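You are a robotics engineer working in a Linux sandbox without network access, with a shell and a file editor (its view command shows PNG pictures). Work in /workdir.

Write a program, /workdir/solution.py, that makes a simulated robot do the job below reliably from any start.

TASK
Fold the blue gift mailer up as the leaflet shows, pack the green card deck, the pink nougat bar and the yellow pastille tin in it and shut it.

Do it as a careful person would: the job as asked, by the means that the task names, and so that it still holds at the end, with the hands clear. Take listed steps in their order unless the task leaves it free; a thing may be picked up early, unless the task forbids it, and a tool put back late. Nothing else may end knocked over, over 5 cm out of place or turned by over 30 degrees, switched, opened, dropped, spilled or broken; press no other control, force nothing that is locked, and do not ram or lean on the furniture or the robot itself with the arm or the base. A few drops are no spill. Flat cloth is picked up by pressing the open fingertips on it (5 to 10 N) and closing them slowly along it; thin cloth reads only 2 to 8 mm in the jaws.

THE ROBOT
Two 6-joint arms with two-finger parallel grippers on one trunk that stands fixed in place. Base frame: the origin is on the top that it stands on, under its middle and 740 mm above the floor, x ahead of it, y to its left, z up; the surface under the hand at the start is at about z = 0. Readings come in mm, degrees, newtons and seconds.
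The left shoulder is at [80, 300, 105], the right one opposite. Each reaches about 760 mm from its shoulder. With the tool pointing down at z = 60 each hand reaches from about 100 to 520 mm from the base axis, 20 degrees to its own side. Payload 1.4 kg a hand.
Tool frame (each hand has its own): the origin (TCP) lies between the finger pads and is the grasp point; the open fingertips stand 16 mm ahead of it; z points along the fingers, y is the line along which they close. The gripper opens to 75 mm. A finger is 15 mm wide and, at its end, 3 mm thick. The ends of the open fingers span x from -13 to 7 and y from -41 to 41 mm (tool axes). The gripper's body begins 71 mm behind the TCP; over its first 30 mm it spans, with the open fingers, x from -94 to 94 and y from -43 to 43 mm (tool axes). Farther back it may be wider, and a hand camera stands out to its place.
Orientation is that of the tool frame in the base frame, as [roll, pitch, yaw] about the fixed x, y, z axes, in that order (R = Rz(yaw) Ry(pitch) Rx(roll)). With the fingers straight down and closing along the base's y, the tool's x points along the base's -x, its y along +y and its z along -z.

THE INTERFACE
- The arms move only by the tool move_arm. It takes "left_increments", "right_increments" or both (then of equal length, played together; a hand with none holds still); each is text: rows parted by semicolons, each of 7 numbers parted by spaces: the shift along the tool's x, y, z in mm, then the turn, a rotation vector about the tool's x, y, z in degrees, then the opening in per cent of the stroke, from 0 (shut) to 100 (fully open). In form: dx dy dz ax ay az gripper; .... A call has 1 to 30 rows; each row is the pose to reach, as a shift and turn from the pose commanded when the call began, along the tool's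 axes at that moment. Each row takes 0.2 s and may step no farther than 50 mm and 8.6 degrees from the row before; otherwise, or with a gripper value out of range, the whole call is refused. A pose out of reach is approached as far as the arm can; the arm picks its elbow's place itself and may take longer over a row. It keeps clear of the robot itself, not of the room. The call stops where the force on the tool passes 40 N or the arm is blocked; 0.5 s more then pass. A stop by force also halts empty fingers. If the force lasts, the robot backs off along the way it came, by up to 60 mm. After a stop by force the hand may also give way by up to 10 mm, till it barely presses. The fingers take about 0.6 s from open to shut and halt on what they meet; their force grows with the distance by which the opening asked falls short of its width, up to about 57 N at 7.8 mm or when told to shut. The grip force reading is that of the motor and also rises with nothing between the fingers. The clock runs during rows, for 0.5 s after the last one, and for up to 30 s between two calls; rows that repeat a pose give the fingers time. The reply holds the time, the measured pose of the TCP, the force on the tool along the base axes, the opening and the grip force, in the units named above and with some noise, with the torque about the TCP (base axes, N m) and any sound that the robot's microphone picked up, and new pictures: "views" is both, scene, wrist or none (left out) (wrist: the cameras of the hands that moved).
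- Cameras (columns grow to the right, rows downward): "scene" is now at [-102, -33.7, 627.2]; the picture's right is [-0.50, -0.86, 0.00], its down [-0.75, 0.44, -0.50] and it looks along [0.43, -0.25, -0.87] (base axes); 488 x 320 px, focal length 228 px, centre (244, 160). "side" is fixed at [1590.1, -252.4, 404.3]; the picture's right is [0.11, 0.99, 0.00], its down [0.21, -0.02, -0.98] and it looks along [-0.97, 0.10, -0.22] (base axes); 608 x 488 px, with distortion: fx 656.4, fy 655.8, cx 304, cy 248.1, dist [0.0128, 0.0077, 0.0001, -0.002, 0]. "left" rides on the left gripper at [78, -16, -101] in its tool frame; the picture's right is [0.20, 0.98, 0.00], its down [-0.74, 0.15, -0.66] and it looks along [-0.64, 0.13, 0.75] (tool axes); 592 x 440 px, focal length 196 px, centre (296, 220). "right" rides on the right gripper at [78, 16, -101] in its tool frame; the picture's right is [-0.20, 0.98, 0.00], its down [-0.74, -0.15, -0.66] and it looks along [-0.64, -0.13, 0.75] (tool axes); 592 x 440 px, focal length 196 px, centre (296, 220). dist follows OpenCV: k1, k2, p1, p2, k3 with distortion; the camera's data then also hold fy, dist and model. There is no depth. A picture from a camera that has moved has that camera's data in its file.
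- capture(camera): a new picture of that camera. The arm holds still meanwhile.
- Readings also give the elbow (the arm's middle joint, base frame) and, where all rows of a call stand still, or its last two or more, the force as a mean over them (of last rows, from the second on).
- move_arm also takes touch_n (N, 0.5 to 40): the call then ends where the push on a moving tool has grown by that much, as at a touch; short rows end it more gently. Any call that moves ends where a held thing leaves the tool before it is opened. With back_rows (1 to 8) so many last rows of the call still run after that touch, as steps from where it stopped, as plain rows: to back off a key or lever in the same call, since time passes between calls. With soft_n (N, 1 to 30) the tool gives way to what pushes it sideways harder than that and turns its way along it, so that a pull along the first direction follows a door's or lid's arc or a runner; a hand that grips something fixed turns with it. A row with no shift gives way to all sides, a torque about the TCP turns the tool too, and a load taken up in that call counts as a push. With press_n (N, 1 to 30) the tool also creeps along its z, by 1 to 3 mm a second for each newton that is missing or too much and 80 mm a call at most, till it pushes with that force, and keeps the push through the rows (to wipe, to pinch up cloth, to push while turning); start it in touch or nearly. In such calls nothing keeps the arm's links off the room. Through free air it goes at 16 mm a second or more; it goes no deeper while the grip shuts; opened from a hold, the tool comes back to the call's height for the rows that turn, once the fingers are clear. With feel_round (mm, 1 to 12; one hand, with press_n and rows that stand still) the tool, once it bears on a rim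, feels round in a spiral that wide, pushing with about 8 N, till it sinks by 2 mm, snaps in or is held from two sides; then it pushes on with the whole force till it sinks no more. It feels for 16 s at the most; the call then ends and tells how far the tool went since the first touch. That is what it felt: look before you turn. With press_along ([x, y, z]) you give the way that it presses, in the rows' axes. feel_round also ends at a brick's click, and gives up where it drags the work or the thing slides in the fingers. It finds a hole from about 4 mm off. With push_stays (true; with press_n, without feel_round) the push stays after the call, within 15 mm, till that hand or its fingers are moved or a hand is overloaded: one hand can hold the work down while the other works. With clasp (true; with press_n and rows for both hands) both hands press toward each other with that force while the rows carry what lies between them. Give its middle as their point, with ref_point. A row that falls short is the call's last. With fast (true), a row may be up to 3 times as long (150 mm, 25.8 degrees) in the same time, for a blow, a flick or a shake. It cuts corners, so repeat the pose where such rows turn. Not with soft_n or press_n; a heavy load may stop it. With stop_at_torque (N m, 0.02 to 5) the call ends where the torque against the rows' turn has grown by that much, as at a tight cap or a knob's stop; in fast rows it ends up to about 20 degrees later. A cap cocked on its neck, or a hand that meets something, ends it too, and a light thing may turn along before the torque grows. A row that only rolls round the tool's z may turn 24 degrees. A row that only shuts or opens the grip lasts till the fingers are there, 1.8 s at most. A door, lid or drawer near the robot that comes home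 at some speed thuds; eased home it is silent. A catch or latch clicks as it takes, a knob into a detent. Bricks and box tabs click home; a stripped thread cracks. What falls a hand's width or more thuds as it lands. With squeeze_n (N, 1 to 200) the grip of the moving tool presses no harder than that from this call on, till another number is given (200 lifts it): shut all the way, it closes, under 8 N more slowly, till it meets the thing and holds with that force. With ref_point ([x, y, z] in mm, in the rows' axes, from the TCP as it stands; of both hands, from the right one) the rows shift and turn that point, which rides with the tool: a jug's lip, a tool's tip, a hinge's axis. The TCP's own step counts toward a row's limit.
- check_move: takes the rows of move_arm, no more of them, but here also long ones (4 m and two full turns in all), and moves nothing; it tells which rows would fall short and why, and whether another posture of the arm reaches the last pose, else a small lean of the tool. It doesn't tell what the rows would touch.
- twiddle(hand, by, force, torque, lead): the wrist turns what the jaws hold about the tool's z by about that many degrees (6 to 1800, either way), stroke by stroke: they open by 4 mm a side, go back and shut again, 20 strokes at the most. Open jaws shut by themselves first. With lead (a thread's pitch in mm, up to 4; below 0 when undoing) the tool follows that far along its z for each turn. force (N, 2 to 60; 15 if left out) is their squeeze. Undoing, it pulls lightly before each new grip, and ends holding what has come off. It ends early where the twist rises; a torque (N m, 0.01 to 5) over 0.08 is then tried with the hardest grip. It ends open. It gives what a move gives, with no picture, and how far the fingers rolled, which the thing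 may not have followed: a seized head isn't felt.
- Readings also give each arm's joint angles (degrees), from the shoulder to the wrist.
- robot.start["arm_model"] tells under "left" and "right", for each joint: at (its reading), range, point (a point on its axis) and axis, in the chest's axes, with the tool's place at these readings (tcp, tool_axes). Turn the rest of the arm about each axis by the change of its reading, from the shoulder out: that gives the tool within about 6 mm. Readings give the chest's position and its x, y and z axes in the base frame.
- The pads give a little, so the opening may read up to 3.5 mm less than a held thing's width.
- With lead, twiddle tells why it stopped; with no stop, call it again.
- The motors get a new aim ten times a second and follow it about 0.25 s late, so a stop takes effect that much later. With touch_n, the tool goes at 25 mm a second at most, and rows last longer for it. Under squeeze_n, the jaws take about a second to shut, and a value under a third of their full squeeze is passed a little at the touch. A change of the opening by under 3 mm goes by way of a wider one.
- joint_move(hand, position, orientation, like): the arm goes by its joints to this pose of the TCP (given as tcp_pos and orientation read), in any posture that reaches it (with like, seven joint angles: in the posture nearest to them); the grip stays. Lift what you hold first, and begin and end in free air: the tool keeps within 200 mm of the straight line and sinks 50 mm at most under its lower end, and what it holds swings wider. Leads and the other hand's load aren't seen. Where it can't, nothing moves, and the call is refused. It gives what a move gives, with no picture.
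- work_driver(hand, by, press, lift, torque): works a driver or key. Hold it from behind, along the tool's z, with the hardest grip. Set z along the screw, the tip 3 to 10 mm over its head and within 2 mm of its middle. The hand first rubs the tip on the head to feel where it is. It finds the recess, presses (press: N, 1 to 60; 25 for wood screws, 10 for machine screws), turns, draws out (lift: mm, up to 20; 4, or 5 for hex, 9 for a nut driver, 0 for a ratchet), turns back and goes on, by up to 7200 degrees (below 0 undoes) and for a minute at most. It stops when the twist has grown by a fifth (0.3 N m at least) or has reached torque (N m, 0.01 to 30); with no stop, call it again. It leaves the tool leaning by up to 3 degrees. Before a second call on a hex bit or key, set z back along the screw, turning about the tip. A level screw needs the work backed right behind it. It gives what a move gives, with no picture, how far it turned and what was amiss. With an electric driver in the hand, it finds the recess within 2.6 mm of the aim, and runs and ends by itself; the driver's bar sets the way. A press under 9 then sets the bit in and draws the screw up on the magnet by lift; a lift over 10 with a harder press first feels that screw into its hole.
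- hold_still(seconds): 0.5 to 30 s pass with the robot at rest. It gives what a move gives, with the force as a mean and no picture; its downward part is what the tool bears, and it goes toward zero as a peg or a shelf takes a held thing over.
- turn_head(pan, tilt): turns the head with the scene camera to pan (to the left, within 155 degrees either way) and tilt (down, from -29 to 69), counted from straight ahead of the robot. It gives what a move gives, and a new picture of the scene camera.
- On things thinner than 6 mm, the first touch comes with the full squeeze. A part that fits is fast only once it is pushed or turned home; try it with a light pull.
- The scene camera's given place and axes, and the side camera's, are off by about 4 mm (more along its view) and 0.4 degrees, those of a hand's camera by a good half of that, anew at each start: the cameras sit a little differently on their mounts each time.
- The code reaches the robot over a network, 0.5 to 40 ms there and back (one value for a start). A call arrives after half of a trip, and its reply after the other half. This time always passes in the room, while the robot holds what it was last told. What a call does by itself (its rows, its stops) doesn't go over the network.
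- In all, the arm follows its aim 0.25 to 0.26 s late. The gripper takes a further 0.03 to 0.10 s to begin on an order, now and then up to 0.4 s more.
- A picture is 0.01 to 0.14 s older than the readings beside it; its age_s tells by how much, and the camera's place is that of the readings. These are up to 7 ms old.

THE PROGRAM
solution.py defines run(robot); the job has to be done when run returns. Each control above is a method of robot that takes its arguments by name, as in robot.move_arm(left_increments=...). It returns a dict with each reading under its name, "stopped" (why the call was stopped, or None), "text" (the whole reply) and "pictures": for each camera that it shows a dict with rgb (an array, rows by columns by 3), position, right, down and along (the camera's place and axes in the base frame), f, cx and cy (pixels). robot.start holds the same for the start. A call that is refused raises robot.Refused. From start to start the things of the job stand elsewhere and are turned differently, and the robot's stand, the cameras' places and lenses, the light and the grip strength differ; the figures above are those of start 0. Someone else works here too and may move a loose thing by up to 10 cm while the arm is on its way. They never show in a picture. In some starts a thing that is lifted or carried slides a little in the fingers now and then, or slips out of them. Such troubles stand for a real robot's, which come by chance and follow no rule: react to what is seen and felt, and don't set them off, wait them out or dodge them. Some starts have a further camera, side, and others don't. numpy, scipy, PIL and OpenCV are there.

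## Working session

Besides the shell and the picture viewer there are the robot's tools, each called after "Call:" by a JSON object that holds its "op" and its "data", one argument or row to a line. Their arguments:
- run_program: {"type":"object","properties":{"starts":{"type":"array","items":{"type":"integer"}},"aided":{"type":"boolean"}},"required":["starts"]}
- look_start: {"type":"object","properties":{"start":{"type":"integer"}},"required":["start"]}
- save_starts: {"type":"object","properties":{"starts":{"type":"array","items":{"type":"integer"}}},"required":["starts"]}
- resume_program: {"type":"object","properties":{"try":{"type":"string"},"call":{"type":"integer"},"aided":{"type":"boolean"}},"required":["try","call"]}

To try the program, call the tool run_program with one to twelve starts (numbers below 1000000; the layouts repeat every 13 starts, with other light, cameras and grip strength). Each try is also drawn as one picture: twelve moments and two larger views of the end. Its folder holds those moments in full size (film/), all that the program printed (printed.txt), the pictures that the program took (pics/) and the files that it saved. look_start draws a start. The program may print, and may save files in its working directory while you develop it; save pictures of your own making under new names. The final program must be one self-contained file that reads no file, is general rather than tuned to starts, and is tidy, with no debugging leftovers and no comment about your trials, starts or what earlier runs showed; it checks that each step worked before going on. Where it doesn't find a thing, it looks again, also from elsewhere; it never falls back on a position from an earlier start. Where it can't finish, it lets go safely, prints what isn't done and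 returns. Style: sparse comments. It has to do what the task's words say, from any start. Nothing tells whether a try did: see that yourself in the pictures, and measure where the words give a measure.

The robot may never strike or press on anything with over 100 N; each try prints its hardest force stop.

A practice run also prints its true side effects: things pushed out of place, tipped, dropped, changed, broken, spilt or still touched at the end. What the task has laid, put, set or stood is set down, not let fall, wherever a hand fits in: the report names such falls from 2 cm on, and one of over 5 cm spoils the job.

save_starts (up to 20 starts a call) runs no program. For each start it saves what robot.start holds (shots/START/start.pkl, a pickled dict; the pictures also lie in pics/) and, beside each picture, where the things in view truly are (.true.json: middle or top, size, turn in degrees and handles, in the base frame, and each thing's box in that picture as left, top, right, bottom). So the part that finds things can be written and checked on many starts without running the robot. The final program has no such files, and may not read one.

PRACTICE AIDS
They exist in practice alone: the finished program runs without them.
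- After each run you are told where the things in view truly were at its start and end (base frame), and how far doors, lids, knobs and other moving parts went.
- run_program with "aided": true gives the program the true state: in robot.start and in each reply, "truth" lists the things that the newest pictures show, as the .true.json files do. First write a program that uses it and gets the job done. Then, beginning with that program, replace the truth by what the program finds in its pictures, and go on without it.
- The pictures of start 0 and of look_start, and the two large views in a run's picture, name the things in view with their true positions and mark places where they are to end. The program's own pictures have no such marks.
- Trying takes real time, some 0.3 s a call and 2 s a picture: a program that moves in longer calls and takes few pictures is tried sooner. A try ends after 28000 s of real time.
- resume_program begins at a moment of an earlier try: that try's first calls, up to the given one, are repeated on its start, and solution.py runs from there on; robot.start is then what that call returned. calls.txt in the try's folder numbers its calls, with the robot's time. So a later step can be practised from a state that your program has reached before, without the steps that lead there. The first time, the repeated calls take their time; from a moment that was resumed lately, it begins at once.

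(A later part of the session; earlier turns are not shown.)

```bash
cd /workdir && wc -l src/*.py && grep -n "def back_stop" -A32 src/g_shut.py
```

```text
   231 src/a_geom.py
   440 src/b_see.py
   357 src/c_rig.py
   375 src/d_start.py
   364 src/e_fold.py
   377 src/f_sides.py
   252 src/g_shut.py
   109 src/h_run.py
  2505 total
210:def back_stop(rig, box):
211-    """The best pose for the left hand to back the mailer with a fingertip, with its ease."""
212-    room = rig.room("left", 0, rig.fixtures, REST, floor=-30)
213-    poses = [box @ against(["back"], {"back": 91}, (-12, 86), tool((0, 0, 0), azimuth, lean, 90))
214-             for azimuth, lean in ((-22, 60), (-35, 50), (-20, 50))]
215-    return rig.best(poses, lambda pose: rig.ease("left", [pose], room), 15)
216-
217-
218-def shut_lid(rig):
219-    """The right hand pinches the tuck in so that it passes behind the front wall, then pushes the lid home."""
220-    belief = rig.belief
221-
222-    def step(rear, front, speed=50):
223-        pose, opening = spanning(front, rear, 180, 28)
224-        return Step(belief.box @ pose, opening, speed)
225-
226-    def pressing(lid):
227-        rear = cornering(belief.angles, lid, 90)[0]
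228-        return step(rear, rear - [0, 72, 0])
229-
230-    def start():
231-        return step(*cornering(belief.angles, belief.angles["lid"], belief.angles["tuck"]))
232-
233-    def backing(gap):
234-        return back_stop(rig, belief.box @ shift(y=gap))[1]
235-
236-    rig.travel("left", backing(16), 0)
237-    check(rig, "scene", "left", moved=1)
238-    rig.go("left", Step(backing(-3), speed=30))
239-    rig.travel("right", start().goal @ shift(z=-45), STROKE)
240-    check(rig, "scene", "right", moved=3)
241-    level, lid = 180 - belief.angles["back"], belief.angles["lid"]
242-    pinching = np.linspace((lid, belief.angles["tuck"]), (level - 46, 122), 5)[1:]
```

```bash
cd /workdir && cat src/h_run.py && cat mk && cat batch && cat rs
```

```text
# ---------------------------------------------------------------- the job

# A stage is done when its creases have their least angles. Its spans tell how a mishap may leave them.
Stage = namedtuple("Stage", "name work least spans", defaults=({}, ()))
WINGS = [f"{side} wing" for side in HANDS]
ATTEMPTS = 5


def ears_stage(side):
    ears = [f"{side} {wall} ear" for wall in EAR_BENDS]
    return Stage(f"fold the {side} ears in", lambda rig: fold_ears(rig, side), dict.fromkeys(ears, EAR_LEAST),
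                 [span(ear, 0, 110) for ear in ears])


STAGES = [Stage("find the mailer", survey),
          Stage("fold the front wall up", raise_front, {"front": 55}, [span("front", 0, 100)]),
          Stage("lift the lid", lift_lid, {"back": 35}, [span("back", 0, 100)]),
          Stage("fold the back wall up", bend_back, {"back": 62}, [span("back", 0, 100)]),
          *map(ears_stage, HANDS),
          *[Stage(f"fold the {side} wall", lambda rig, side=side: fold_side(rig, side), {}, side_spans(side))
            for side in HANDS[::-1]],
          Stage("set the mailer between the hands", move_to_packing),
          *[Stage(f"pack the {name}", lambda rig, name=name: pack(rig, name)) for name in ITEMS],
          Stage("fold the tuck", fold_tuck, {"tuck": 45}, [span("tuck", 0, 100)]),
          Stage("fold the wings", fold_wings, dict.fromkeys(WINGS, 25), [span(wing, 0, 80) for wing in WINGS]),
          Stage("lead the wings in", lower_lid, {"lid": 16, **dict.fromkeys(WINGS, 75)}, [lid_span((50, 88))]),
          Stage("shut the lid", shut_lid, {"lid": 85}, [lid_span()]),
          Stage("take the hands away", Rig.rest)]


def back_off(rig, hand):
    """Loosens a hand's grip on the mailer and draws the hand out of whatever it is close to."""
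    belief, pose, width = rig.belief, rig.pose(hand), rig.width(hand)
    if holds_front(rig, hand):
        grip = on_wall(hand, np.eye(4), belief.angles["front"], rig.grasps[hand])
        belief.expect_box(pose @ inv(grip), 10)
        rig.go(hand, Step(belief.box @ grip, speed=60))
        let_go(rig, hand)
        return
    if hand in rig.loads and not holds(rig, hand, rig.loads[hand]):
        del rig.loads[hand], rig.grasps[hand]
    opening = 0 if hand in rig.loads or width < 1.2 else np.clip(width + 15, 30, STROKE)
    room = rig.room(hand, max(width, opening))
    ends = [shift(z=up) @ pose @ shift(z=-back)
            for back, up in ((0, 0), (45, 0), (80, 0), (35, 35), (0, 45), (60, 60), (0, 90), (15, 15))]
    _, end = rig.best(ends, lambda end: rig.ease(hand, [end], room))
    rig.go(hand, Step(pose, opening, wait=0.4), Step(end, speed=60))


def measure_afresh(rig, spans):
    loose_front = rig.belief.angles["front"] > 40 and not rig.clicks
    check(rig, "scene", *HANDS, moved=8, spans=[*spans, *[span("front", 40, 92)] * bool(loose_front)])


def withdraw(rig, spans=()):
    """Frees the hands, a gripping one last, and takes them to rest."""
    for hand in sorted(HANDS, key=lambda hand: grips_card(rig, hand)):
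        with contextlib.suppress(Trouble):
            back_off(rig, hand)
        if hand not in rig.loads:
            rig.grasps.pop(hand, None)
    if rig.table is not None:
        with contextlib.suppress(Trouble):
            measure_afresh(rig, spans)
    rig.rest()


def recover(rig, stage):
    """Sets down what the hands hold and measures the mailer afresh."""
    withdraw(rig, stage.spans)
    for hand in list(rig.loads):
        put_aside(rig, hand)
        rig.rest()
    if rig.table is not None:
        measure_afresh(rig, stage.spans)


def carry_out(rig, stage):
    """Works at a stage until it is done. Returns None, or what went wrong in the last attempt."""
    def lacking():
        return [crease for crease, least in stage.least.items() if rig.belief.angles[crease] < least]

    mishap, upset = None, False
    for attempt in range(ATTEMPTS + 1):
        try:
            if upset:
                recover(rig, stage)
            if stage.least and not lacking():
                return None
            if attempt < ATTEMPTS:
                stage.work(rig)
                if not lacking():
                    return None
                mishap, upset = f"the {lacking()[0]} does not stay folded", False
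        except (Trouble, rig.robot.Refused) as trouble:
            mishap, upset = str(trouble), True
    return mishap


def run(robot):
    rig = Rig(robot)
    for index, stage in enumerate(STAGES):
        if mishap := carry_out(rig, stage):
            with contextlib.suppress(Trouble, robot.Refused):
                withdraw(rig)
            print(f"Stopped because {mishap}. Not done: " + "; ".join(stage.name for stage in STAGES[index:]))
            return
#!/usr/bin/env python
"""mk [final | first last [rundir]] [at=call] [x=extra.py] [moves=1]"""
import sys,glob,pickle
a=[x for x in sys.argv[1:] if '=' not in x]; kw=dict(x.split('=') for x in sys.argv[1:] if '=' in x)
s=''.join(open(f).read() for f in sorted(glob.glob('/workdir/src/*.py')))
if a!=['final']:
    s+=(open(kw['x']).read() if 'x' in kw else '')+open('/workdir/dev/trace.py').read()+f"DEV.update(first={a[0]},last={a[1]},moves={kw.get('moves',0)},tries={kw.get('tries',0)})\n"
    if a[2:]:
        d=f'/workdir/runs/{a[2]}'
        if 'at' in kw:
            n=int(kw['at']); st=max((x for x in(pickle.load(open(f,'rb')) for f in glob.glob(d+'/state*.pkl')) if x['n']<=n),key=lambda x:x['n'])
            for r in pickle.load(open(d+'/log.pkl','rb')):
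                if r['n']>n: break
                st['belief']['mean']=r['mean']; st.update(n=r['n'],asked=r['asked'],openings=r.get('openings') or {h:r[h+'_opening'] for h in('left','right')},**r.get('more',{}))
                if r['cov'] is not None: st['belief']['cov']=r['cov'].astype(float)
        else: st=pickle.load(open(f'{d}/state{a[0]}.pkl','rb'))
        s+=f"DEV['state']={pickle.dumps(st)!r}\n"; print('resume at call',st['n'])
open('/workdir/solution.py','w').write(s)
#!/bin/bash
# batch "args" seeds... : replica runs, two at a time, from a frozen copy of src
a=$1; shift
printf '%s\n' "$@" | xargs -P2 -I{} sh -c "./rs {} $a >tmp/b{}.log 2>&1"
#!/usr/bin/env python
"""replica run: rs seed [first [last]] [k=v sim options] ; film via ./film"""
import sys,os,glob,pickle
os.environ['OMP_NUM_THREADS']=os.environ['OPENBLAS_NUM_THREADS']='1'
sys.path.insert(0,'/workdir/dev'); import sim
sim.cv2.setNumThreads(1)
a=[x for x in sys.argv[1:] if '=' not in x]; kw={k:v if k=='x' else eval(v) for k,v in(x.split('=') for x in sys.argv[1:] if '=' in x)}
seed=int(a[0]); first=int(a[1]) if a[1:] else 0; last=int(a[2]) if a[2:] else 99; d=f'/workdir/tmp/s{seed}'; os.makedirs(d,exist_ok=True)
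G={}
for f in sorted(glob.glob('/workdir/src/*.py'))+([kw.pop('x')] if 'x' in kw else [])+['/workdir/dev/trace.py']: exec(compile(open(f).read(),f,'exec'),G)
G['DEV'].update(dir=d,first=first,last=last,moves=kw.pop('moves',0),tries=kw.pop('tries',0))
if first:
    s=sim.Sim.__new__(sim.Sim); s.__dict__=pickle.load(open(f'{d}/sim{first}.pkl','rb')); s.__dict__.update(kw); s.start=s.reply(); G['DEV']['state']=open(f'{d}/state{first}.pkl','rb').read()
else:
    for f in glob.glob(d+'/*'): os.remove(f)
    s=sim.Sim(seed,**{k:kw.pop(k) for k in('err','mu','mut','jit') if k in kw}); s.__dict__.update(kw)
s.film=[s.d.time,.2]; s.frames=[]; G['run'](s); pickle.dump(s.__dict__,open(d+'/end.pkl','wb'))
```

```bash
cd /workdir && cat src/d_start.py
```

```text
# ---------------------------------------------------------------- finding and shifting things

HEAD = (0, 62)
SLIDE_DRAG = 5.0
FLAT = np.vstack([SAMPLES[::3], cuboid(range(-60, 61, 40), range(-100, 281, 40), (PIVOT,))])


def survey(rig):
    """Draws the arms back and finds the blank, the table, the leaflet and the items."""
    rig.move({hand: [Step(np.r_[rig.asked[hand][0], REST[1:]], STROKE, 200), Step(REST, speed=200)] for hand in HANDS})
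    for hand in HANDS:
        rig.anchor(hand)
    view = locate_blank(rig)
    locate_leaflet(rig)
    views, close = [view], []
    for hand in HANDS:
        close += calibrate(rig, hand)
        for pan in (-50 * SIGN[hand], HEAD[0]):
            views += rig.call("turn_head", pan=pan, tilt=HEAD[1])
        rig.travel(hand, REST)
    rig.table = find_table([rig.belief.mount(view) for view in views], rig.belief.panels())
    note_items(rig, [rig.belief.mount(view) for view in close + views])


def locate_blank(rig):
    for pan, tilt in (HEAD, (-35, 55), (35, 55)):
        view, = rig.call("turn_head", pan=pan, tilt=tilt)
        pose, share = find_blank(view)
        rig.belief.expect_box(pose, 10)
        if share > 0.35 and rig.belief.fit([view]) > 0.6:
            if (pan, tilt) != HEAD:
                rig.call("turn_head", pan=HEAD[0], tilt=HEAD[1])
            return view
    raise Trouble("the mailer is not in sight")


def locate_leaflet(rig):
    """Looks for the leaflet all round or, once it is known, where it last stood."""
    def find(pan):
        view, = rig.call("turn_head", pan=float(np.clip(pan, -140, 140)), tilt=HEAD[1])
        return find_leaflet(view, rig.belief.panels())

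    known = [pose[:3, 3] for pose, _ in rig.fixtures[len(BODY):]]
    for pan in [heading(place) for place in known] or (HEAD[0], -140, 140):
        leaflet = find(pan)
        if leaflet is not None and not known:
            leaflet = find(heading(leaflet[:, 3]))
        if leaflet is not None and all(norm(leaflet[:3, 3] - place) < 180 for place in known):
            rig.fixtures = [*BODY, (leaflet @ shift(z=-60), LEAFLET_HALF + 60 * Z)]
            break
    rig.call("turn_head", pan=HEAD[0], tilt=HEAD[1])


def mind_leaflet(rig):
    """Looks afresh at a leaflet that stands close to the mailer, since a light touch shifts it."""
    if fixture_gap(rig, apply(rig.belief.box, rim_points(rig.belief.angles))) < 80:
        rig.rest()
        locate_leaflet(rig)


def span(crease, low, high):
    return [{crease: angle} for angle in range(low, high + 1, 4)]


def check(rig, *cameras, moved=0.0, spans=()):
    """Brings the mailer's place and angles up to date. Each span lists angles that some creases may have."""
    belief, views, fits = rig.belief, rig.look(*cameras), []
    belief.cov[PLACE, PLACE] += np.diag([1, 1, 0.16]) * moved ** 2
    mean, cov = belief.mean.copy(), belief.cov.copy()
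    for reach in (0, 30, 120, 280):
        if reach:
            views += [] if any(view.name == "scene" for view in views) else rig.look("scene")
            belief.mean, belief.cov = np.r_[mean[:ANGLES.start], belief.mean[ANGLES]], cov.copy()
            head, = [belief.mount(view) for view in views if view.name == "scene"]
            belief.expect_box(find_moved(head, belief, reach), 6)
        for guesses in spans:
            views = [belief.mount(view) for view in views] if reach else views
            angles = max(guesses, key=lambda guess: likeness(views, belief.panels(guess), list(guess)[-1]))
            for crease, angle in angles.items():
                belief.expect(crease, angle, 4)
        fits.append((belief.fit(views) - min(reach, 120) / 1000, belief.mean, belief.cov))
        if fits[-1][0] > 0.78:
            break
    share, belief.mean, belief.cov = max(fits, key=lambda fit: fit[0])
    if share < 0.5:
        belief.mean, belief.cov = mean, cov
        raise Trouble("the mailer is not as it should be")
    return views


def gauge(rig, crease, limits, *cameras):
    check(rig, *cameras, moved=2, spans=[span(crease, *limits)])
    return rig.belief.angles[crease]


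def calibrate(rig, hand):
    """Learns an arm's errors from pictures of the blank taken in different postures."""
    edges = apply(rig.belief.box, SAMPLES[::10])
    clearance, options, views = rig.room(hand, STROKE, floor=35), [], []
    for x, y, z, azimuth, lean, spin in rig.random.uniform((-200, -200, 70, 0, 0, 0), (200, 200, 130, 360, 40, 360),
                                                           (2500, 6)):
        pose = tool(edges.mean(0) + [x, y, z], azimuth, lean, spin)
        rays = apply(inv(pose), edges) - [77, 0, -117]
        worth = ((rays @ [-0.64, 0, 0.75] > 0.68 * norm(rays, axis=1)) / norm(rays, axis=1)).sum()
        options.append((worth, pose))
    options = [(worth, solve(hand, pose)[0]) for worth, pose in sorted(options, key=lambda option: -option[0])[:1000]
               if rig.ease(hand, [pose], clearance) > 12]
    for _ in options[:3]:
        taken = [REST] + [view.joints[hand] for view in views]
        rig.travel(hand, max(options, key=lambda o: o[0] ** 2 * min(100, *norm(o[1] - taken, axis=1)))[1])
        views += check(rig, hand, "scene")[:1]
    if views:
        find_fingertips(rig.belief, views)
    return views


def note_items(rig, views):
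    for view, name in itertools.product(views, ITEMS):
        pose = None if name in rig.packed else find_item(view, name, rig.table)
        if pose is not None:
            rig.items[name] = pose


def seek(rig, name):
    """Looks for an item with the head, and then with the hands' cameras all round."""
    rig.items.pop(name, None)
    for swing in (REST[0], -60, 10, 45):
        for hand in HANDS:
            joints = np.r_[swing, REST[1:]]
            if rig.room(hand, STROKE)(joints) > 5:
                rig.travel(hand, joints, STROKE)
        for camera in ("scene", *HANDS):
            note_items(rig, rig.look(camera))
            if name in rig.items:
                return
    raise Trouble(f"the {name} is not in sight")


GRASPS = [turn(azimuth * Z) @ tool((-10, 0, 5), 0, lean, 180) for lean in (0, 15, -15, 30) for azimuth in (0, 180)]
BETWEEN_HANDS = shift(250)


def all_grasps(name):
    """The grasps about an item's middle, and then those towards its ends."""
    offsets = (18, -18, ITEMS[name][0] / 2 - 16, 16 - ITEMS[name][0] / 2)
    return GRASPS + [shift(x) @ grasp for x in offsets for grasp in GRASPS]


def handling_ease(rig, hand, name, pose):
    """How easily a hand takes or leaves an item at this pose. It had better not reach across behind the mast."""
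    if solve(hand, pose)[1] < -5:
        return -100
    clearance = rig.room(hand, ITEMS[name][1] + 12, rig.obstacles(skip=[name]), REST, floor=-32, berth=4)
    across = pose[0, 3] < 80 and SIGN[hand] * pose[1, 3] > 0
    return min(25, rig.ease(hand, [shift(z=height) @ pose for height in (0, 60)], clearance)) - 20 * across


def pick(rig, name, later_ease):
    """Takes an item off the table and returns the hand that has it."""
    def ease(option):
        least = min(12, handling_ease(rig, option[0], name, pose @ grasps[option[1]]))
        return min(least, later_ease(option[0], grasps[option[1]]) if least > -10 else -200) - 6 * misses[option]

    width, grasps, misses = ITEMS[name][1], all_grasps(name), Counter()
    for spare in (16, 16, 16, 9, 16, 9, 16, 6):
        if name not in rig.items:
            seek(rig, name)
        pose = rig.items[name]
        near = sorted(HANDS, key=lambda hand: norm(pose[:3, 3] - shoulder(hand)))
        _, (hand, index) = rig.best([(hand, index) for index in range(len(grasps)) for hand in near], ease)
        grasp = grasps[index]
        rig.travel(OTHER[hand], REST)
        rig.travel(hand, shift(z=55) @ pose @ grasp, STROKE)
        seen = find_item(rig.look(hand)[0], name, rig.table)
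        if seen is None:
            misses[hand, index] += 1
            del rig.items[name]
            continue
        rig.items[name] = seen = seen @ turn(180 * Z * (seen[:, 0] @ pose[:, 0] < 0))
        if norm((seen - pose)[:3, 3]) > 14:
            continue
        misses[hand, index] += 1
        with contextlib.suppress(Trouble):
            rig.go(hand, Step(shift(z=25) @ seen @ grasp, width + spare), Step(seen @ grasp, speed=60, wait=0.2),
                   Step(opening=0, wait=1), Step(shift(z=50) @ seen @ grasp), squeeze_n=30)
        del rig.items[name]
        if holds(rig, hand, name):
            rig.loads[hand], rig.grasps[hand] = name, grasp
            return hand
        rig.go(hand, Step(opening=width + spare), Step(shift(z=55) @ seen @ grasp))
        note_items(rig, rig.look(hand))
    raise Trouble(f"the {name} could not be picked up")


def holds(rig, hand, name):
    return bool(rig.openings[hand] == 0 and abs(rig.width(hand) - ITEMS[name][1] + 1) < 6)


def set_down(rig, hand, pose, over, gap):
    """Takes a hand's load down to a pose from one over it and lets go there. Returns whether it got there."""
    name = rig.loads[hand]
    try:
        rig.travel(hand, over)
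        if holds(rig, hand, name):
            rig.go(hand, Step(shift(z=12) @ pose), Step(shift(z=-1.5) @ pose, speed=30))
    except Trouble:
        if holds(rig, hand, name) and norm((rig.pose(hand) - pose)[:3, 3]) > 20:
            raise
    arrived = holds(rig, hand, name)
    del rig.loads[hand], rig.grasps[hand]
    rig.go(hand, Step(opening=ITEMS[name][1] + gap, wait=0.6), *map(Step, (shift(z=14) @ pose, over) * arrived))
    return arrived


def inside_table(rig, points):
    return sample(rig.table, cells(points))


def fixture_gap(rig, points):
    return min([norm(np.maximum(abs(apply(inv(pose), points)) - half, 0), axis=1).min()
                for pose, half in rig.fixtures[len(BODY):]], default=np.inf)


def feet_gap(points):
    return norm((points - FEET[:, None])[..., :2], axis=2).min()


def distances(outlines):
    free = np.ones(GRID.shape[:2], np.uint8)
    for outline in outlines:
        cv2.fillConvexPoly(free, cv2.convexHull(np.int32(np.round(cells(outline)))), 0)
    return CELL * ndimage.distance_transform_edt(free)


def parking_places(rig, name, origin, outlines):
    """Free poses for an item outside these outlines, the better ones first."""
    away = distances(outlines + [cuboid((-45, 45), (-45, 45), (0,)) + foot for foot in FEET]
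                     + [apply(pose, item_corners(other)) for other, pose in rig.items.items() if other != name])
    rim = cuboid((-0.5, 0, 0.5), (-0.5, 0.5), (0,)) * ITEMS[name]
    spots = GRID[::4, ::4][(away[::4, ::4] > 45) & (rig.table[::4, ::4] > 45)]
    spots = spots[norm((spots - FEET[1:, None]) / [170, 215, 1], axis=2).min(0) > 1]
    spots = spots[np.argsort(norm(spots - origin[:3, 3], axis=1) - 4 * np.minimum(inside_table(rig, spots), 120))]
    places = [planar(x, y, yaw) for x, y, _ in spots for yaw in range(0, 360, 30)]
    places = [place for place in places if sample(away, cells(apply(place, rim)), 99).min() > 25
              and fixture_gap(rig, apply(place, item_corners(name))) > 15]
    return sorted(places, key=lambda place: inside_table(rig, apply(place, rim)).min() < 30)


def parking_ease(rig, name, places, hand, grasp):
    return rig.best(places, lambda place: handling_ease(rig, hand, name, place @ grasp), 16)


def footprint(rig):
    return [apply(pose, PANELS[name][3]) for name, pose in rig.belief.panels().items()]


def park(rig, hand, places):
    """Sets a hand's load down at one of these places or, if it reaches none, where the other hand can take over."""
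    def shared_ease(place):
        return min(handling_ease(rig, hand, name, place @ grasp),
                   max(handling_ease(rig, OTHER[hand], name, place @ other) for other in GRASPS[:2]))

    name, grasp = rig.loads[hand], rig.grasps[hand]
    ease, place = parking_ease(rig, name, places, hand, grasp)
    if ease < 2:
        shared = parking_places(rig, name, BETWEEN_HANDS, footprint(rig))
        shared += parking_places(rig, name, BETWEEN_HANDS, []) if rig.belief.angles["front"] < 5 else []
        ease, place = max((ease, place), rig.best(shared, shared_ease), key=lambda pair: pair[0])
    if set_down(rig, hand, place @ grasp, shift(z=50) @ place @ grasp, 16):
        rig.items[name] = place


def put_aside(rig, hand):
    park(rig, hand, parking_places(rig, rig.loads[hand], rig.pose(hand), rig.work_areas + footprint(rig)))


def clear_area(rig, boxes):
    """Sets aside the items that lie in the work areas or where the flat blank would be at any of these poses."""
    outlines = rig.work_areas + [apply(box, panel[3]) for box in boxes for panel in PANELS.values()]
    away = distances(outlines)
    for name in sorted(ITEMS, key=lambda name: abs(rig.items.get(name, BETWEEN_HANDS)[1, 3])) * 3:
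        if name not in rig.items:
            seek(rig, name)
        if sample(away, cells(apply(rig.items[name], item_corners(name))), 99).min() < 15:
            places = parking_places(rig, name, rig.items[name], outlines)
            park(rig, pick(rig, name, lambda hand, grasp: parking_ease(rig, name, places, hand, grasp)[0]), places)


def rim_points(angles):
    panels = fold(angles)
    return np.vstack([apply(panels[name], SAMPLES[OWNERS == index][::3]) for index, name in enumerate(PANELS)])


def slide_way(rig, goal, ease=lambda boxes: np.inf):
    """Poses on a way for the mailer that keeps it off the leaflet, the robot's feet and the table's edge."""
    start, shape = rig.belief.box, rim_points(rig.belief.angles)

    def way(bow):
        return [shift(*4 * share * (1 - share) * bow) @ blend(start, goal, share) for share in np.linspace(0, 1, 17)]

    def margins(box):
        points = apply(box, shape)
        return [fixture_gap(rig, points), feet_gap(points), inside_table(rig, apply(box, [30 * Y]))[0]]

    def cost(bow):
        sweep = np.array([apply(box, FLAT) for box in way(bow)])
        return (norm(bow) + 40 * sum(norm(sweep - pose[:3, 3], axis=2).min() < 70 for pose in rig.items.values())
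                + sum(lack @ [5 + lack[0] / 2, 3, 3] for lack in np.maximum(needed - [*map(margins, way(bow))], 0)))

    growth = np.linspace((0, 0, 0), (60, 0, 0), 17)
    needed = np.minimum(np.minimum(margins(start) + growth, margins(goal) + growth[::-1]), (32, 80, 90))
    bows = sorted(cuboid(range(-120, 121, 30), range(-120, 121, 30), (0,)), key=cost)[:12]
    return way(min(bows, key=lambda bow: cost(bow) + 8 * max(0, 8 - ease(way(bow)[2:-1:2]))))


def dabbing(hand, point):
    """A pose that presses a fingertip on a point from straight under the wrist, as far as reach allows."""
    reach = (point - shoulder(hand))[:2]
    return tool(point, heading(reach), np.interp(norm(reach), (170, 260, 450, 620), (0, 12, 12, 35)), 180)


def best_stroke(rig, way):
    """Poses by hand for the longest part of a way along which two fingertips can lead the blank."""
    spots = [(0, 0), (0, -95), (0, 100), (0, 180), (0, 265)]
    spots += [(s * x, y) for x, y in ((130, 0), (210, 0), (112, -88), (112, 88), (110, 185)) for s in (1, -1)]
    tracks = {}
    for hand, spot in itertools.product(HANDS, spots):
        clearance = rig.room(hand, 0, rig.fixtures, REST, floor=-20)
        tracks[hand, spot] = list(itertools.takewhile(
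            lambda pose: (inside_table(rig, pose[None, :3, 3])[0] > 25
                          and rig.ease(hand, [pose, shift(z=40) @ pose], clearance) > 8),
            [dabbing(hand, apply(box, [*spot, CARD])) for box in way]))

    def stroke(pair):
        def apart(poses):
            clearance = rig.room("left", 0, [], rig.belief.aim("right", poses[1])[0], floor=-50)
            return clearance(rig.belief.aim("left", poses[0])[0]) > 35
        return list(itertools.takewhile(apart, zip(*[tracks[key] for key in zip(HANDS, pair)])))

    pairs = sorted(itertools.permutations(spots, 2), key=lambda pair: -norm(np.subtract(*pair)))
    _, pair = rig.best([pair for pair in pairs if norm(np.subtract(*pair)) > 200], lambda p: len(stroke(p)), len(way))
    return dict(zip(HANDS, zip(*stroke(pair))))


def slide(rig, goal, ease):
    """Slides the flat blank with a fingertip of each hand until the work is about as easy as at the goal."""
    for stroke in range(8):
        if way_length(rig.belief.box, goal) < 25 and ease(rig.belief.box) > min(14, ease(goal)) - 2 - stroke:
            return
        way = slide_way(rig, goal)
        clear_area(rig, way)
        tracks, plans = best_stroke(rig, way), {}
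        if len(tracks.get("left", ())) < 2:
            break
        for hand in HANDS:
            if rig.ease(OTHER[hand], tracks[OTHER[hand]][:1], rig.room(OTHER[hand], 0, [], floor=-50)) < 30:
                rig.travel(hand, REST)
        for hand in HANDS:
            rig.travel(hand, shift(z=35) @ tracks[hand][0], 0)
        check(rig, *HANDS, moved=1)
        if norm((rig.belief.box - way[0])[:3, 3]) > 10:
            continue
        for hand, poses in tracks.items():
            rig.press(hand, poses[0], CARD, 7)
            pulls = [SLIDE_DRAG * (b - a)[:3, 3] / (norm((b - a)[:3, 3]) + 0.01) for a, b in zip(poses, poses[1:])]
            plans[hand] = [Step(rig.pushing(hand, pose, pull - 8 * Z), speed=70) for pose, pull in zip(poses[1:], pulls)]
        with contextlib.suppress(Trouble):
            rig.move(plans)
        last = sum(norm(poses - rig.pose(hand), axis=(1, 2)) for hand, poses in tracks.items()).argmin()
        rig.belief.expect_box(way[last], 12)
        rig.move({hand: [Step(poses[last]), Step(shift(z=40) @ poses[last])] for hand, poses in tracks.items()})
        check(rig, "scene", *HANDS)
    raise Trouble("the blank could not be slid to where both hands reach it")
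```

```bash
cd /workdir && cat src/e_fold.py; grep -n -i "leaflet\|leaf" dev/sim.py; cat dev/ld.py
```

```text
# ---------------------------------------------------------------- the front wall

PINS = [tool((x, 38, CARD + 3), azimuth, lean, spin) for x, lean in ((-15, 30), (-35, 20), (-35, 40))
        for spin in (90, 135, 45) for azimuth in (0, -25)]
WALKS = list(itertools.product(HANDS, (42, 62, -42)))
WALK_OPENING = 44
WORK_AREA = [(120, -150), (170, -255), (290, -255), (310, 0), (280, 305), (150, 305), (120, 200)]


def on_front(finger, angle, under, yaw, roll, lean):
    """A right hand with one finger against the front wall, its tip reaching that far under the wall's edge."""
    pose = turn(yaw * Z) @ turn(roll * Y) @ tool((0, 0, 0), 90, lean)
    radius, under = (73, under) if angle + lean < 90 else (73 - under, 0)
    point = apply(fold({"front": angle})["front"], (23 * finger, -54 - radius, 0))
    return shift(*point) @ pose @ shift(-5, -finger * (WALK_OPENING / 2 + 1), under)


# Poses and pushes by which the fingertips lift the wall's edge by friction, in turns, and then fold the wall.
LANDING = shift(y=-4, z=0.5) @ on_front(-1, 0, 0, -4, -2, 0)
WALK = [(on_front(*pace), 7) for pace in (
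    (-1, 0, 0.5, -4, -2, 0), (-1, 1.2, 0, -4, -2, 0), (-1, 3, 0, -4, 3.5, 0), (1, 3, 2.8, 4, 3.5, 0),
    (1, 6, 2.8, 4, -4.5, 3), (-1, 6, 6.3, -4, -4.5, 5), (-1, 13, 6.3, -4, 9, 8), (1, 13, 13, 6, 9, 10),
    (1, 26, 12, 10, 4, 10))]
ARC = [(on_front(1, angle, 12, np.interp(angle, (26, 90), (10, 0)), 0, np.interp(angle, (80, 120), (10, 3))),
        np.interp(angle, (26, 70), (5.5, 1.5))) for angle in np.linspace(36, 139, 11)]


def walk_ease(rig, box, hand, offset):
    """The best way for the other hand to pin the base while this one folds the front wall, with its ease."""
    poses = [box @ mirrored(hand, shift(offset) @ pose) for pose, _ in ARC[::-2] + [(shift(z=25) @ LANDING, 0)] + WALK]
    ease = rig.ease(hand, poses, rig.room(hand, WALK_OPENING, rig.fixtures, REST, floor=-20))
    if ease < 0:
        return ease - 20, None
    wall = [slab(fold({"front": 137}, box)["front"], PANELS["front"][3])] + rig.fixtures
    rooms = [rig.room(OTHER[hand], 0, wall, rig.belief.aim(hand, pose)[0], floor=-20) for pose in poses[:7:3]]
    room, pin = rig.best([mirrored(hand, pin) for pin in PINS], lambda pin: rig.ease(
        OTHER[hand], [shift(z=z) @ box @ pin for z in (0, 30)], lambda q: min(room(q) for room in rooms)), 20)
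    return min(ease, room), pin


def best_place(rig, angles, borne, regions, cost, ease, enough):
    """The pose of the mailer, folded to these angles, that best weighs the ease of the work against a cost.

    It stands clear with the borne points on the table. Regions give the least and most x, y and yaw to start from."""
    def free(box):
        there = apply(box, shape)
        return fixture_gap(rig, there) > 10 and feet_gap(there) > 55 and inside_table(rig, apply(box, borne)).min() > 15

    def some(low, high, count, origin=np.eye(4)):
        boxes = (origin @ planar(*place) for place in rig.random.uniform(low, high, (40 * count, 3)))
        return itertools.islice(filter(free, boxes), count)

    def worth(box):
        return min(enough, ease(box), 1.5 * fixture_gap(rig, apply(box, shape)) - 14) - cost(box)

    shape, leaders = rim_points(angles), []
    places = [box for region in regions for box in some(*region, 300 // len(regions))]
    for reach in np.outer((1, 0.6, 0.4, 0.2, 0), (30, 30, 10)):
        for box in sorted(places, key=cost):
            if leaders and leaders[0][0] >= enough - cost(box):
                break
            leaders = sorted([*leaders, (worth(box), box)], key=lambda pair: -pair[0])[:5]
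        places = [box for _, leader in leaders for box in some(-reach, reach, 12, leader)]
    if not leaders:
        raise Trouble("there is no room to work")
    return leaders[0][1]


def way_length(a, b):
    return norm([*(a - b)[:2, 3], 2 * turn_of(inv(a) @ b)[2]])


def front_ease(rig, box):
    return rig.best(WALKS, lambda walk: walk_ease(rig, box, *walk)[0], 18)[0]


def front_place(rig, near):
    """A pose of the blank at which the hands have room to fold its front wall."""
    def cost(box):
        return way_length(box, near) / 70 + way_length(box, rig.belief.box) / 140

    regions = [((190, -200, -120), (340, 240, -60))] * 4 + [((250, 250, -150), (330, 330, -120))]
    return best_place(rig, {}, PANELS["back"][3], regions, cost, lambda box: front_ease(rig, box), 18)


def fold_front(rig):
    belief = rig.belief
    rig.rest()
    walks = sorted(WALKS, key=lambda walk: -body_gap(
        belief.aim(walk[0], belief.box @ mirrored(walk[0], shift(walk[1]) @ LANDING))[0]))
    _, (hand, offset) = rig.best(walks, lambda walk: walk_ease(rig, belief.box, *walk)[0], 12)
    other, pin = OTHER[hand], walk_ease(rig, belief.box, hand, offset)[1]
    if pin is None:
        raise Trouble("the front wall is out of reach")

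    def place(pose):
        return belief.box @ mirrored(hand, shift(offset) @ pose)

    def steps(course, speed, down=0, wait=0):
        return [Step(rig.pushing(hand, place(pose), push * belief.box[:3, 1] - down * Z), None, speed, wait)
                for pose, push in course]

    rig.travel(other, shift(z=30) @ belief.box @ pin, 0)
    check(rig, other, "scene", moved=1)
    rig.go(other, Step(shift(z=6) @ belief.box @ pin))
    rig.press(other, belief.box @ pin, CARD, 24)
    for _ in range(3):
        rig.travel(hand, place(shift(0, -5, 25) @ LANDING), WALK_OPENING)
        check(rig, hand, moved=1)
        rig.go(hand, Step(shift(z=5) @ place(LANDING), speed=60))
        rig.touch(hand, place(LANDING), 0)
        rig.go(hand, *steps(WALK[:1], 60, 9), *steps(WALK[:2], 10), *steps(WALK[2:], 60, wait=0.2))
        if gauge(rig, "front", (0, 40), hand) > 16:
            break
        rig.go(hand, Step(place(shift(0, -10, 25) @ LANDING)))
    else:
        raise Trouble("no finger got under the front wall")
    rig.go(hand, *steps(ARC, 60), Step(wait=4), *steps(ARC[:2:-1], 100), Step(place(shift(0, -12, 18) @ ARC[3][0])))
    rig.go(other, Step(shift(z=30) @ belief.box @ pin))
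    gauge(rig, "front", (0, 100), hand, other)
    rig.rest()


def raise_front(rig):
    later = lid_place(rig)
    place = front_place(rig, later)
    lifter = np.vstack(hand_shapes("left", 0)[:5])
    rig.work_areas = [WORK_AREA, apply(place @ shift(y=-30), PANELS["front"][3]),
                      np.vstack([apply(later @ shift(x) @ LID_ENTRY, lifter) for x in (0, -40)])]
    clear_area(rig, slide_way(rig, place) + [blend(place, later, 0.5), later])
    slide(rig, place, lambda box: front_ease(rig, box))
    fold_front(rig)


# ---------------------------------------------------------------- the back wall

WING_TIP = np.array([146, 202, 0])
TILT = turn(-9 * X, WING_TIP) @ turn(10 * Y, WING_TIP)
LID_ENTRY = mirrored("left", tool((54, 268, 5), 160, 57, -90))
FRONT_GRIPS = [tool((x, -54, 50), 180, lean, spin) for x, lean in ((55, 30), (55, 10), (45, -15), (-30, -10))
               for spin in (180, 0)]
SIDE_GRIPS = [tool((52, -54, 51), 180, lean, 180) for lean in (38, 22, 46)]
BASE_PINS = [tool((55, y, CARD), *attitude) for y, *attitude in (
    (0, 135, 20, 120), (-12, 150, 20, 135), (-12, 165, 30, 150), (0, 165, 40, 150))]
SIDE_PIN = tool((208, 25, CARD), 90, 0, 180)
BEND_PLACE = planar(218, 10, -88)
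FINGER_EDGES = np.array([(x, side * thick, z) for a, b in zip(FINGER, FINGER[1:4])
                         for z, low, thick in np.linspace(a, b, 12) for x in (low, 5) for side in (1, -1)])


def on_wall(hand, box, front, grip):
    return box @ turn((90 - front) * X, PANELS["front"][1]) @ mirrored(hand, grip)


def grip_ease(rig, hand, boxes, front, grips=FRONT_GRIPS):
    """A hand's best grip on the front wall for taking the mailer through these poses, with its ease."""
    clearance = rig.room(hand, 30, rig.fixtures, REST, floor=-15)
    boxes = [*boxes, shift(z=40) @ boxes[0]]
    return rig.best(grips, lambda grip: rig.ease(hand, [on_wall(hand, box, front, grip) for box in boxes], clearance), 20)


def grips_card(rig, hand):
    return rig.openings[hand] == 0 and 0.8 < rig.width(hand) < 6


def holds_front(rig, hand):
    return grips_card(rig, hand) and hand in rig.grasps and hand not in rig.loads


def take_front(rig, hand, boxes, grips):
    """Grips the front wall so that the hand can take the mailer through these poses."""
    if holds_front(rig, hand):
        if any(np.allclose(grip, rig.grasps[hand]) for grip in grips):
            return holding(rig, hand)
        let_go(rig, hand)
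    belief = rig.belief
    grip = rig.grasps[hand] = grip_ease(rig, hand, [belief.box, *boxes], belief.angles["front"], grips)[1]

    def over(height):
        return shift(z=height) @ on_wall(hand, belief.box, belief.angles["front"], grip)

    for _ in range(4):
        box = belief.box
        rig.travel(hand, over(40), 34)
        check(rig, hand, moved=2)
        if norm((belief.box - box)[:3, 3]) < 12:
            break
    rig.go(hand, Step(over(38)), Step(over(0), speed=80), Step(opening=0, wait=0.6), squeeze_n=40)
    if not grips_card(rig, hand):
        raise Trouble(f"the {hand} hand missed the front wall")
    return holding(rig, hand)


def holding(rig, hand):
    """For a hand that grips the front wall, a function that gives its step to a pose of the mailer and a wall angle."""
    grip = inv(rig.belief.panels()["front"]) @ rig.goal(hand)
    return lambda box, front=rig.belief.angles["front"]: Step(fold({"front": front}, box)["front"] @ grip, speed=80)


def let_go(rig, hand):
    rig.grasps.pop(hand, None)
    rig.go(hand, Step(opening=34, wait=0.4), Step(shift(z=45) @ rig.goal(hand)))


def against(flaps, angles, spot, attitude):
    """The shut right hand against the outer face of flaps that lie in one plane, its tip at a spot of the blank."""
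    panel = fold(angles)[flaps[0]]
    pose = shift(*apply(panel, (*spot, 0))) @ attitude
    points = apply(inv(panel) @ pose, FINGER_EDGES)
    over = np.any([(abs(points - middle[:3, 3]) < half + 2)[:, :2].all(1)
                   for name, middle, half in STRIPS if name in flaps], 0)
    return shift(*-points[over, 2].max() * panel[:3, 2]) @ pose


def flattest(rig, poses):
    """The first of these poses that the left hand takes with ease."""
    room = rig.room("left", 0, rig.fixtures, REST, floor=-16)
    return rig.best(poses, lambda pose: rig.ease("left", [pose], room), 16)[1]


def behind_corner(rig, box, back):
    """The left hand bearing the lid's corner with the back wall at this angle. It slips outwards as it lifts."""
    slant, skew, lid, x = (np.interp(back, (0, 25, 90), values) for values in (
        (-20, 8, 22), (33, 14, 8), (0, 11, 12), (52, 53, 61)))
    return flattest(rig, (box @ mirrored("left", against(
        ("lid", "tuck"), {"back": back, "lid": lid}, (x, 264 + back / 6),
        turn((back + lid) * X) @ tool((0, 0, 0), 180 + slant + more / 3, 90 - skew - more, -90)))
                          for more in range(0, 36 - int(skew), 2)))


def behind_wing(rig, box, back):
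    """The left hand bearing the lid close to the back wall, turned as far behind the wing as the arm allows."""
    skew = np.interp(back, (10, 20, 35, 60, 85, 110, 140), (42, 33, 15, 0, -8, -18, -28))
    lid = fold({"back": back, "lid": rig.belief.angles["lid"]})["lid"]
    return flattest(rig, (box @ mirrored("left", lid @ tool((72, 146 + back / 10, -1), 218 + more / 2, 90 - skew - more, -15)
                                         @ shift(-5)) for more in range(0, 30, 3)))


def pin_ease(rig, box):
    """The best way for the right hand to pin the base while the left one raises the lid, with its ease."""
    room = rig.room("right", 0, rig.fixtures, rig.belief.aim("left", behind_corner(rig, box, 90))[0], floor=-30)
    return rig.best(BASE_PINS, lambda pin: rig.ease("right", [box @ pin, shift(z=30) @ box @ pin], room), 20)


def lid_place(rig):
    """A pose of the blank at which the left hand can get under the lid and raise it."""
    course = [shift(-40, 0, 20) @ LID_ENTRY, LID_ENTRY]
    sweep = np.vstack([apply(fold({"back": back})["lid"], PANELS["right wing"][3]) for back in range(0, 61, 10)])
    room = rig.room("left", 0, rig.fixtures, REST, floor=-30)

    def ease(box):
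        least = min(norm(apply(box, [-115, -62, 0]) - FEET[1]) - 70, fixture_gap(rig, apply(box, sweep)) - 12,
                    rig.ease("left", [box @ pose for pose in course], room))
        if least < 0:
            return least
        return min(least, grip_ease(rig, "right", [box, box @ TILT], 76)[0], pin_ease(rig, box)[0],
                   rig.ease("left", [behind_corner(rig, box, back) for back in (25, 88)], room) + 4)

    return best_place(rig, {"front": 76}, np.vstack([PANELS["base"][3], WING_TIP]), [((190, 0, -105), (270, 260, -70))],
                      lambda box: way_length(box, BEND_PLACE) / 50, ease, 18)


def hand_over(rig, hand, way, grips):
    """Where a hand cannot reach the mailer, the other one takes it along the first part of the way."""
    def ease(count):
        return min(grip_ease(rig, other, way[:count + 1], front)[0] if count else np.inf,
                   grip_ease(rig, hand, [way[count], way[-1]], front, grips)[0] + 14 * (count == 0))

    other, front = OTHER[hand], rig.belief.angles["front"]
    if count := rig.best(range(len(way)), ease)[1]:
        rig.travel(hand, REST)
        rig.go(other, *map(take_front(rig, other, way[1:count + 1], FRONT_GRIPS), way[1:count + 1]))
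        rig.belief.expect_box(way[count], 5)
        let_go(rig, other)
        rig.travel(other, REST)


def bring(rig, hand, place, later=(), grips=FRONT_GRIPS):
    """Takes the mailer by its front wall to a place and keeps hold of it."""
    if not holds_front(rig, hand):
        hand_over(rig, hand, slide_way(rig, place)[::2], grips)
    way = slide_way(rig, place, lambda boxes: grip_ease(rig, hand, boxes, rig.belief.angles["front"], grips)[0])[2::2]
    rig.go(hand, *map(take_front(rig, hand, [*way, *later], grips), way))
    rig.belief.expect_box(place, 5)
    check(rig, "scene", hand)
    return holding(rig, hand)


def get_under_lid(rig):
    """Tilts the blank by its front wall so that the left fingertips fit under the lid."""
    place = lid_place(rig)
    hold = bring(rig, "right", place, [place @ TILT])
    box = rig.belief.box
    rig.travel("left", box @ shift(-38, 0, 20) @ LID_ENTRY, 0)
    rig.go("right", hold(box @ TILT))
    rig.go("left", Step(box @ shift(-33) @ LID_ENTRY), Step(box @ LID_ENTRY, speed=60))
    rig.go("right", hold(box @ shift(-5)))
    let_go(rig, "right")


def pin_down(rig, pin, opening=0):
    rig.travel("right", shift(z=25) @ rig.belief.box @ pin, opening)
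    rig.go("right", Step(shift(z=6) @ rig.belief.box @ pin))
    rig.press("right", rig.belief.box @ pin, CARD, 18)


def swing_back(rig, behind, most, least):
    """Bends the back wall to the most angle with the left hand and lets it spring back, to the least or more."""
    belief = rig.belief
    _, most = rig.best(range(most, most - 16, -3), lambda back: rig.ease("left", [behind(rig, belief.box, back)]), 6)
    there, home = ([Step(behind(rig, belief.box, back)) for back in np.linspace(*ends, 8)]
                   for ends in ((belief.angles["back"] + 5, most), (most, least - 7)))
    rig.go("left", *there, Step(wait=4), *home)
    rig.go("right", Step(rig.pose("right")), Step(shift(z=30) @ rig.pose("right")))
    for crease in ("lid", "left wing", "right wing"):
        belief.expect(crease, belief.angles[crease], 8)
    gauge(rig, "back", (0, 100), "scene", *HANDS)


def lift_lid(rig):
    """Bends the back wall far enough for the lid to stand by itself."""
    belief = rig.belief
    mind_leaflet(rig)
    get_under_lid(rig)
    pin_down(rig, pin_ease(rig, belief.box)[1])
    belief.expect("back", 4, 2)
    belief.expect("lid", 2, 2)
    check(rig, "scene", *HANDS, moved=6)
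    swing_back(rig, behind_corner, 94, 35)


def bend_place(rig):
    """The nearest pose of the mailer at which the left hand can fold the lid right over it."""
    belief = rig.belief
    rooms = {hand: rig.room(hand, 0, rig.fixtures, REST, floor=-30) for hand in HANDS}
    course = [inv(BEND_PLACE) @ behind_wing(rig, BEND_PLACE, back) for back in (30, 60, 110, 140)]
    drooping = rim_points({**belief.angles, "lid": 0})

    def ease(box):
        return min(rig.ease("left", [box @ pose for pose in course], rooms["left"]),
                   rig.ease("right", [box @ SIDE_PIN], rooms["right"]), fixture_gap(rig, apply(box, drooping)) - 22,
                   grip_ease(rig, "right", [belief.box, box], belief.angles["front"])[0])

    if ease(belief.box) > 10:
        return belief.box
    return best_place(rig, belief.angles, PANELS["right inner"][3], [((140, -30, -100), (250, 130, -65))],
                      lambda box: way_length(box, belief.box) / 50, ease, 14)


def bend_back(rig):
    mind_leaflet(rig)
    belief, place = rig.belief, bend_place(rig)
    if way_length(belief.box, place) > 1:
        rig.travel("left", REST)
        bring(rig, "right", place)
        let_go(rig, "right")
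    pin_down(rig, SIDE_PIN, 52)
    start = inv(belief.box) @ behind_wing(rig, belief.box, belief.angles["back"] - 12)
    rig.travel("left", flattest(rig, [belief.box @ shift(-85, -y) @ start for y in (0, 8, 16)]), 0)
    check(rig, "scene", *HANDS, moved=3)
    rig.go("left", Step(belief.box @ start))
    swing_back(rig, behind_wing, 137, 62)
21:    else: x,a=EDGE[k]; T['table']=[*apply(planar(x,0,a),[60,-310,0])[:2],a]; T['mailer leaflet']=[*apply(planar(30,-165,a),[-210,-96,0])[:2],a+180]
34:        W+=geom('world',apply(planar(*L['mailer leaflet']),[(x,y,z) for x in(-210,210) for y,z in((-96,0),(96,0),(96,240),(78.4,249))]),(170,162,148),'room','leaflet')
35:        for x,y in itertools.product((-134,0,134),(48,138,222)): W+=geom('world',apply(planar(*L['mailer leaflet'])@shift(y=-96)@turn(55*X),cuboid((x-40,x+40),(y-28,y+28),(0,1))),(70,90,125),'none','ink')
114:            if a[0] in 'LR' or b[0] in 'LR' or 'leaflet' in(a,b) or 'mast' in(a,b):
193:            lg=lambda h,q:norm(np.maximum(abs(apply(inv(planar(*s.L['mailer leaflet'])@shift(y=-96)@turn(55*X)@shift(0,152,-60))@links(h,q)[3],(-55,0,10)))-(210,152,60),0))
201:        return s.reply({'both':['scene',*rows],'scene':['scene'],'wrist':list(rows)}.get(views,[]),stop and f'stopped in row {i+1} ({stop} hand): '+('leaflet' if 'bl' in stop else 'force'),**more)
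exec(open('/workdir/dev/ex.py').read())
import pickle,glob
def load(run,stage,at=None):
    d=glob.glob(f'/workdir/runs/{run}*')[-1] if not str(run).startswith('s') else f'/workdir/tmp/{run}'
    s=pickle.load(open(f'{d}/state{stage}.pkl','rb')); rig=Rig(Fake); s.pop('n'); rig.belief.__dict__.update(s.pop('belief')); rig.__dict__.update(s)
    if at:
        r=[r for r in pickle.load(open(d+'/log.pkl','rb')) if r['n']==at][0]; rig.reply=r; rig.belief.mean=r['mean']; rig.asked=r['asked']; rig.openings=r['openings']
    return rig
def views_at(run,stage,n):
    rig=load(run,stage,n); r=rig.reply; st=[{h:f(h) for h in HANDS} for f in(rig.joints,rig.width)]
    return rig,[rig.belief.mount(View(k,p,*st,r['more']['loads'])) for k,p in r['pictures'].items()]
```

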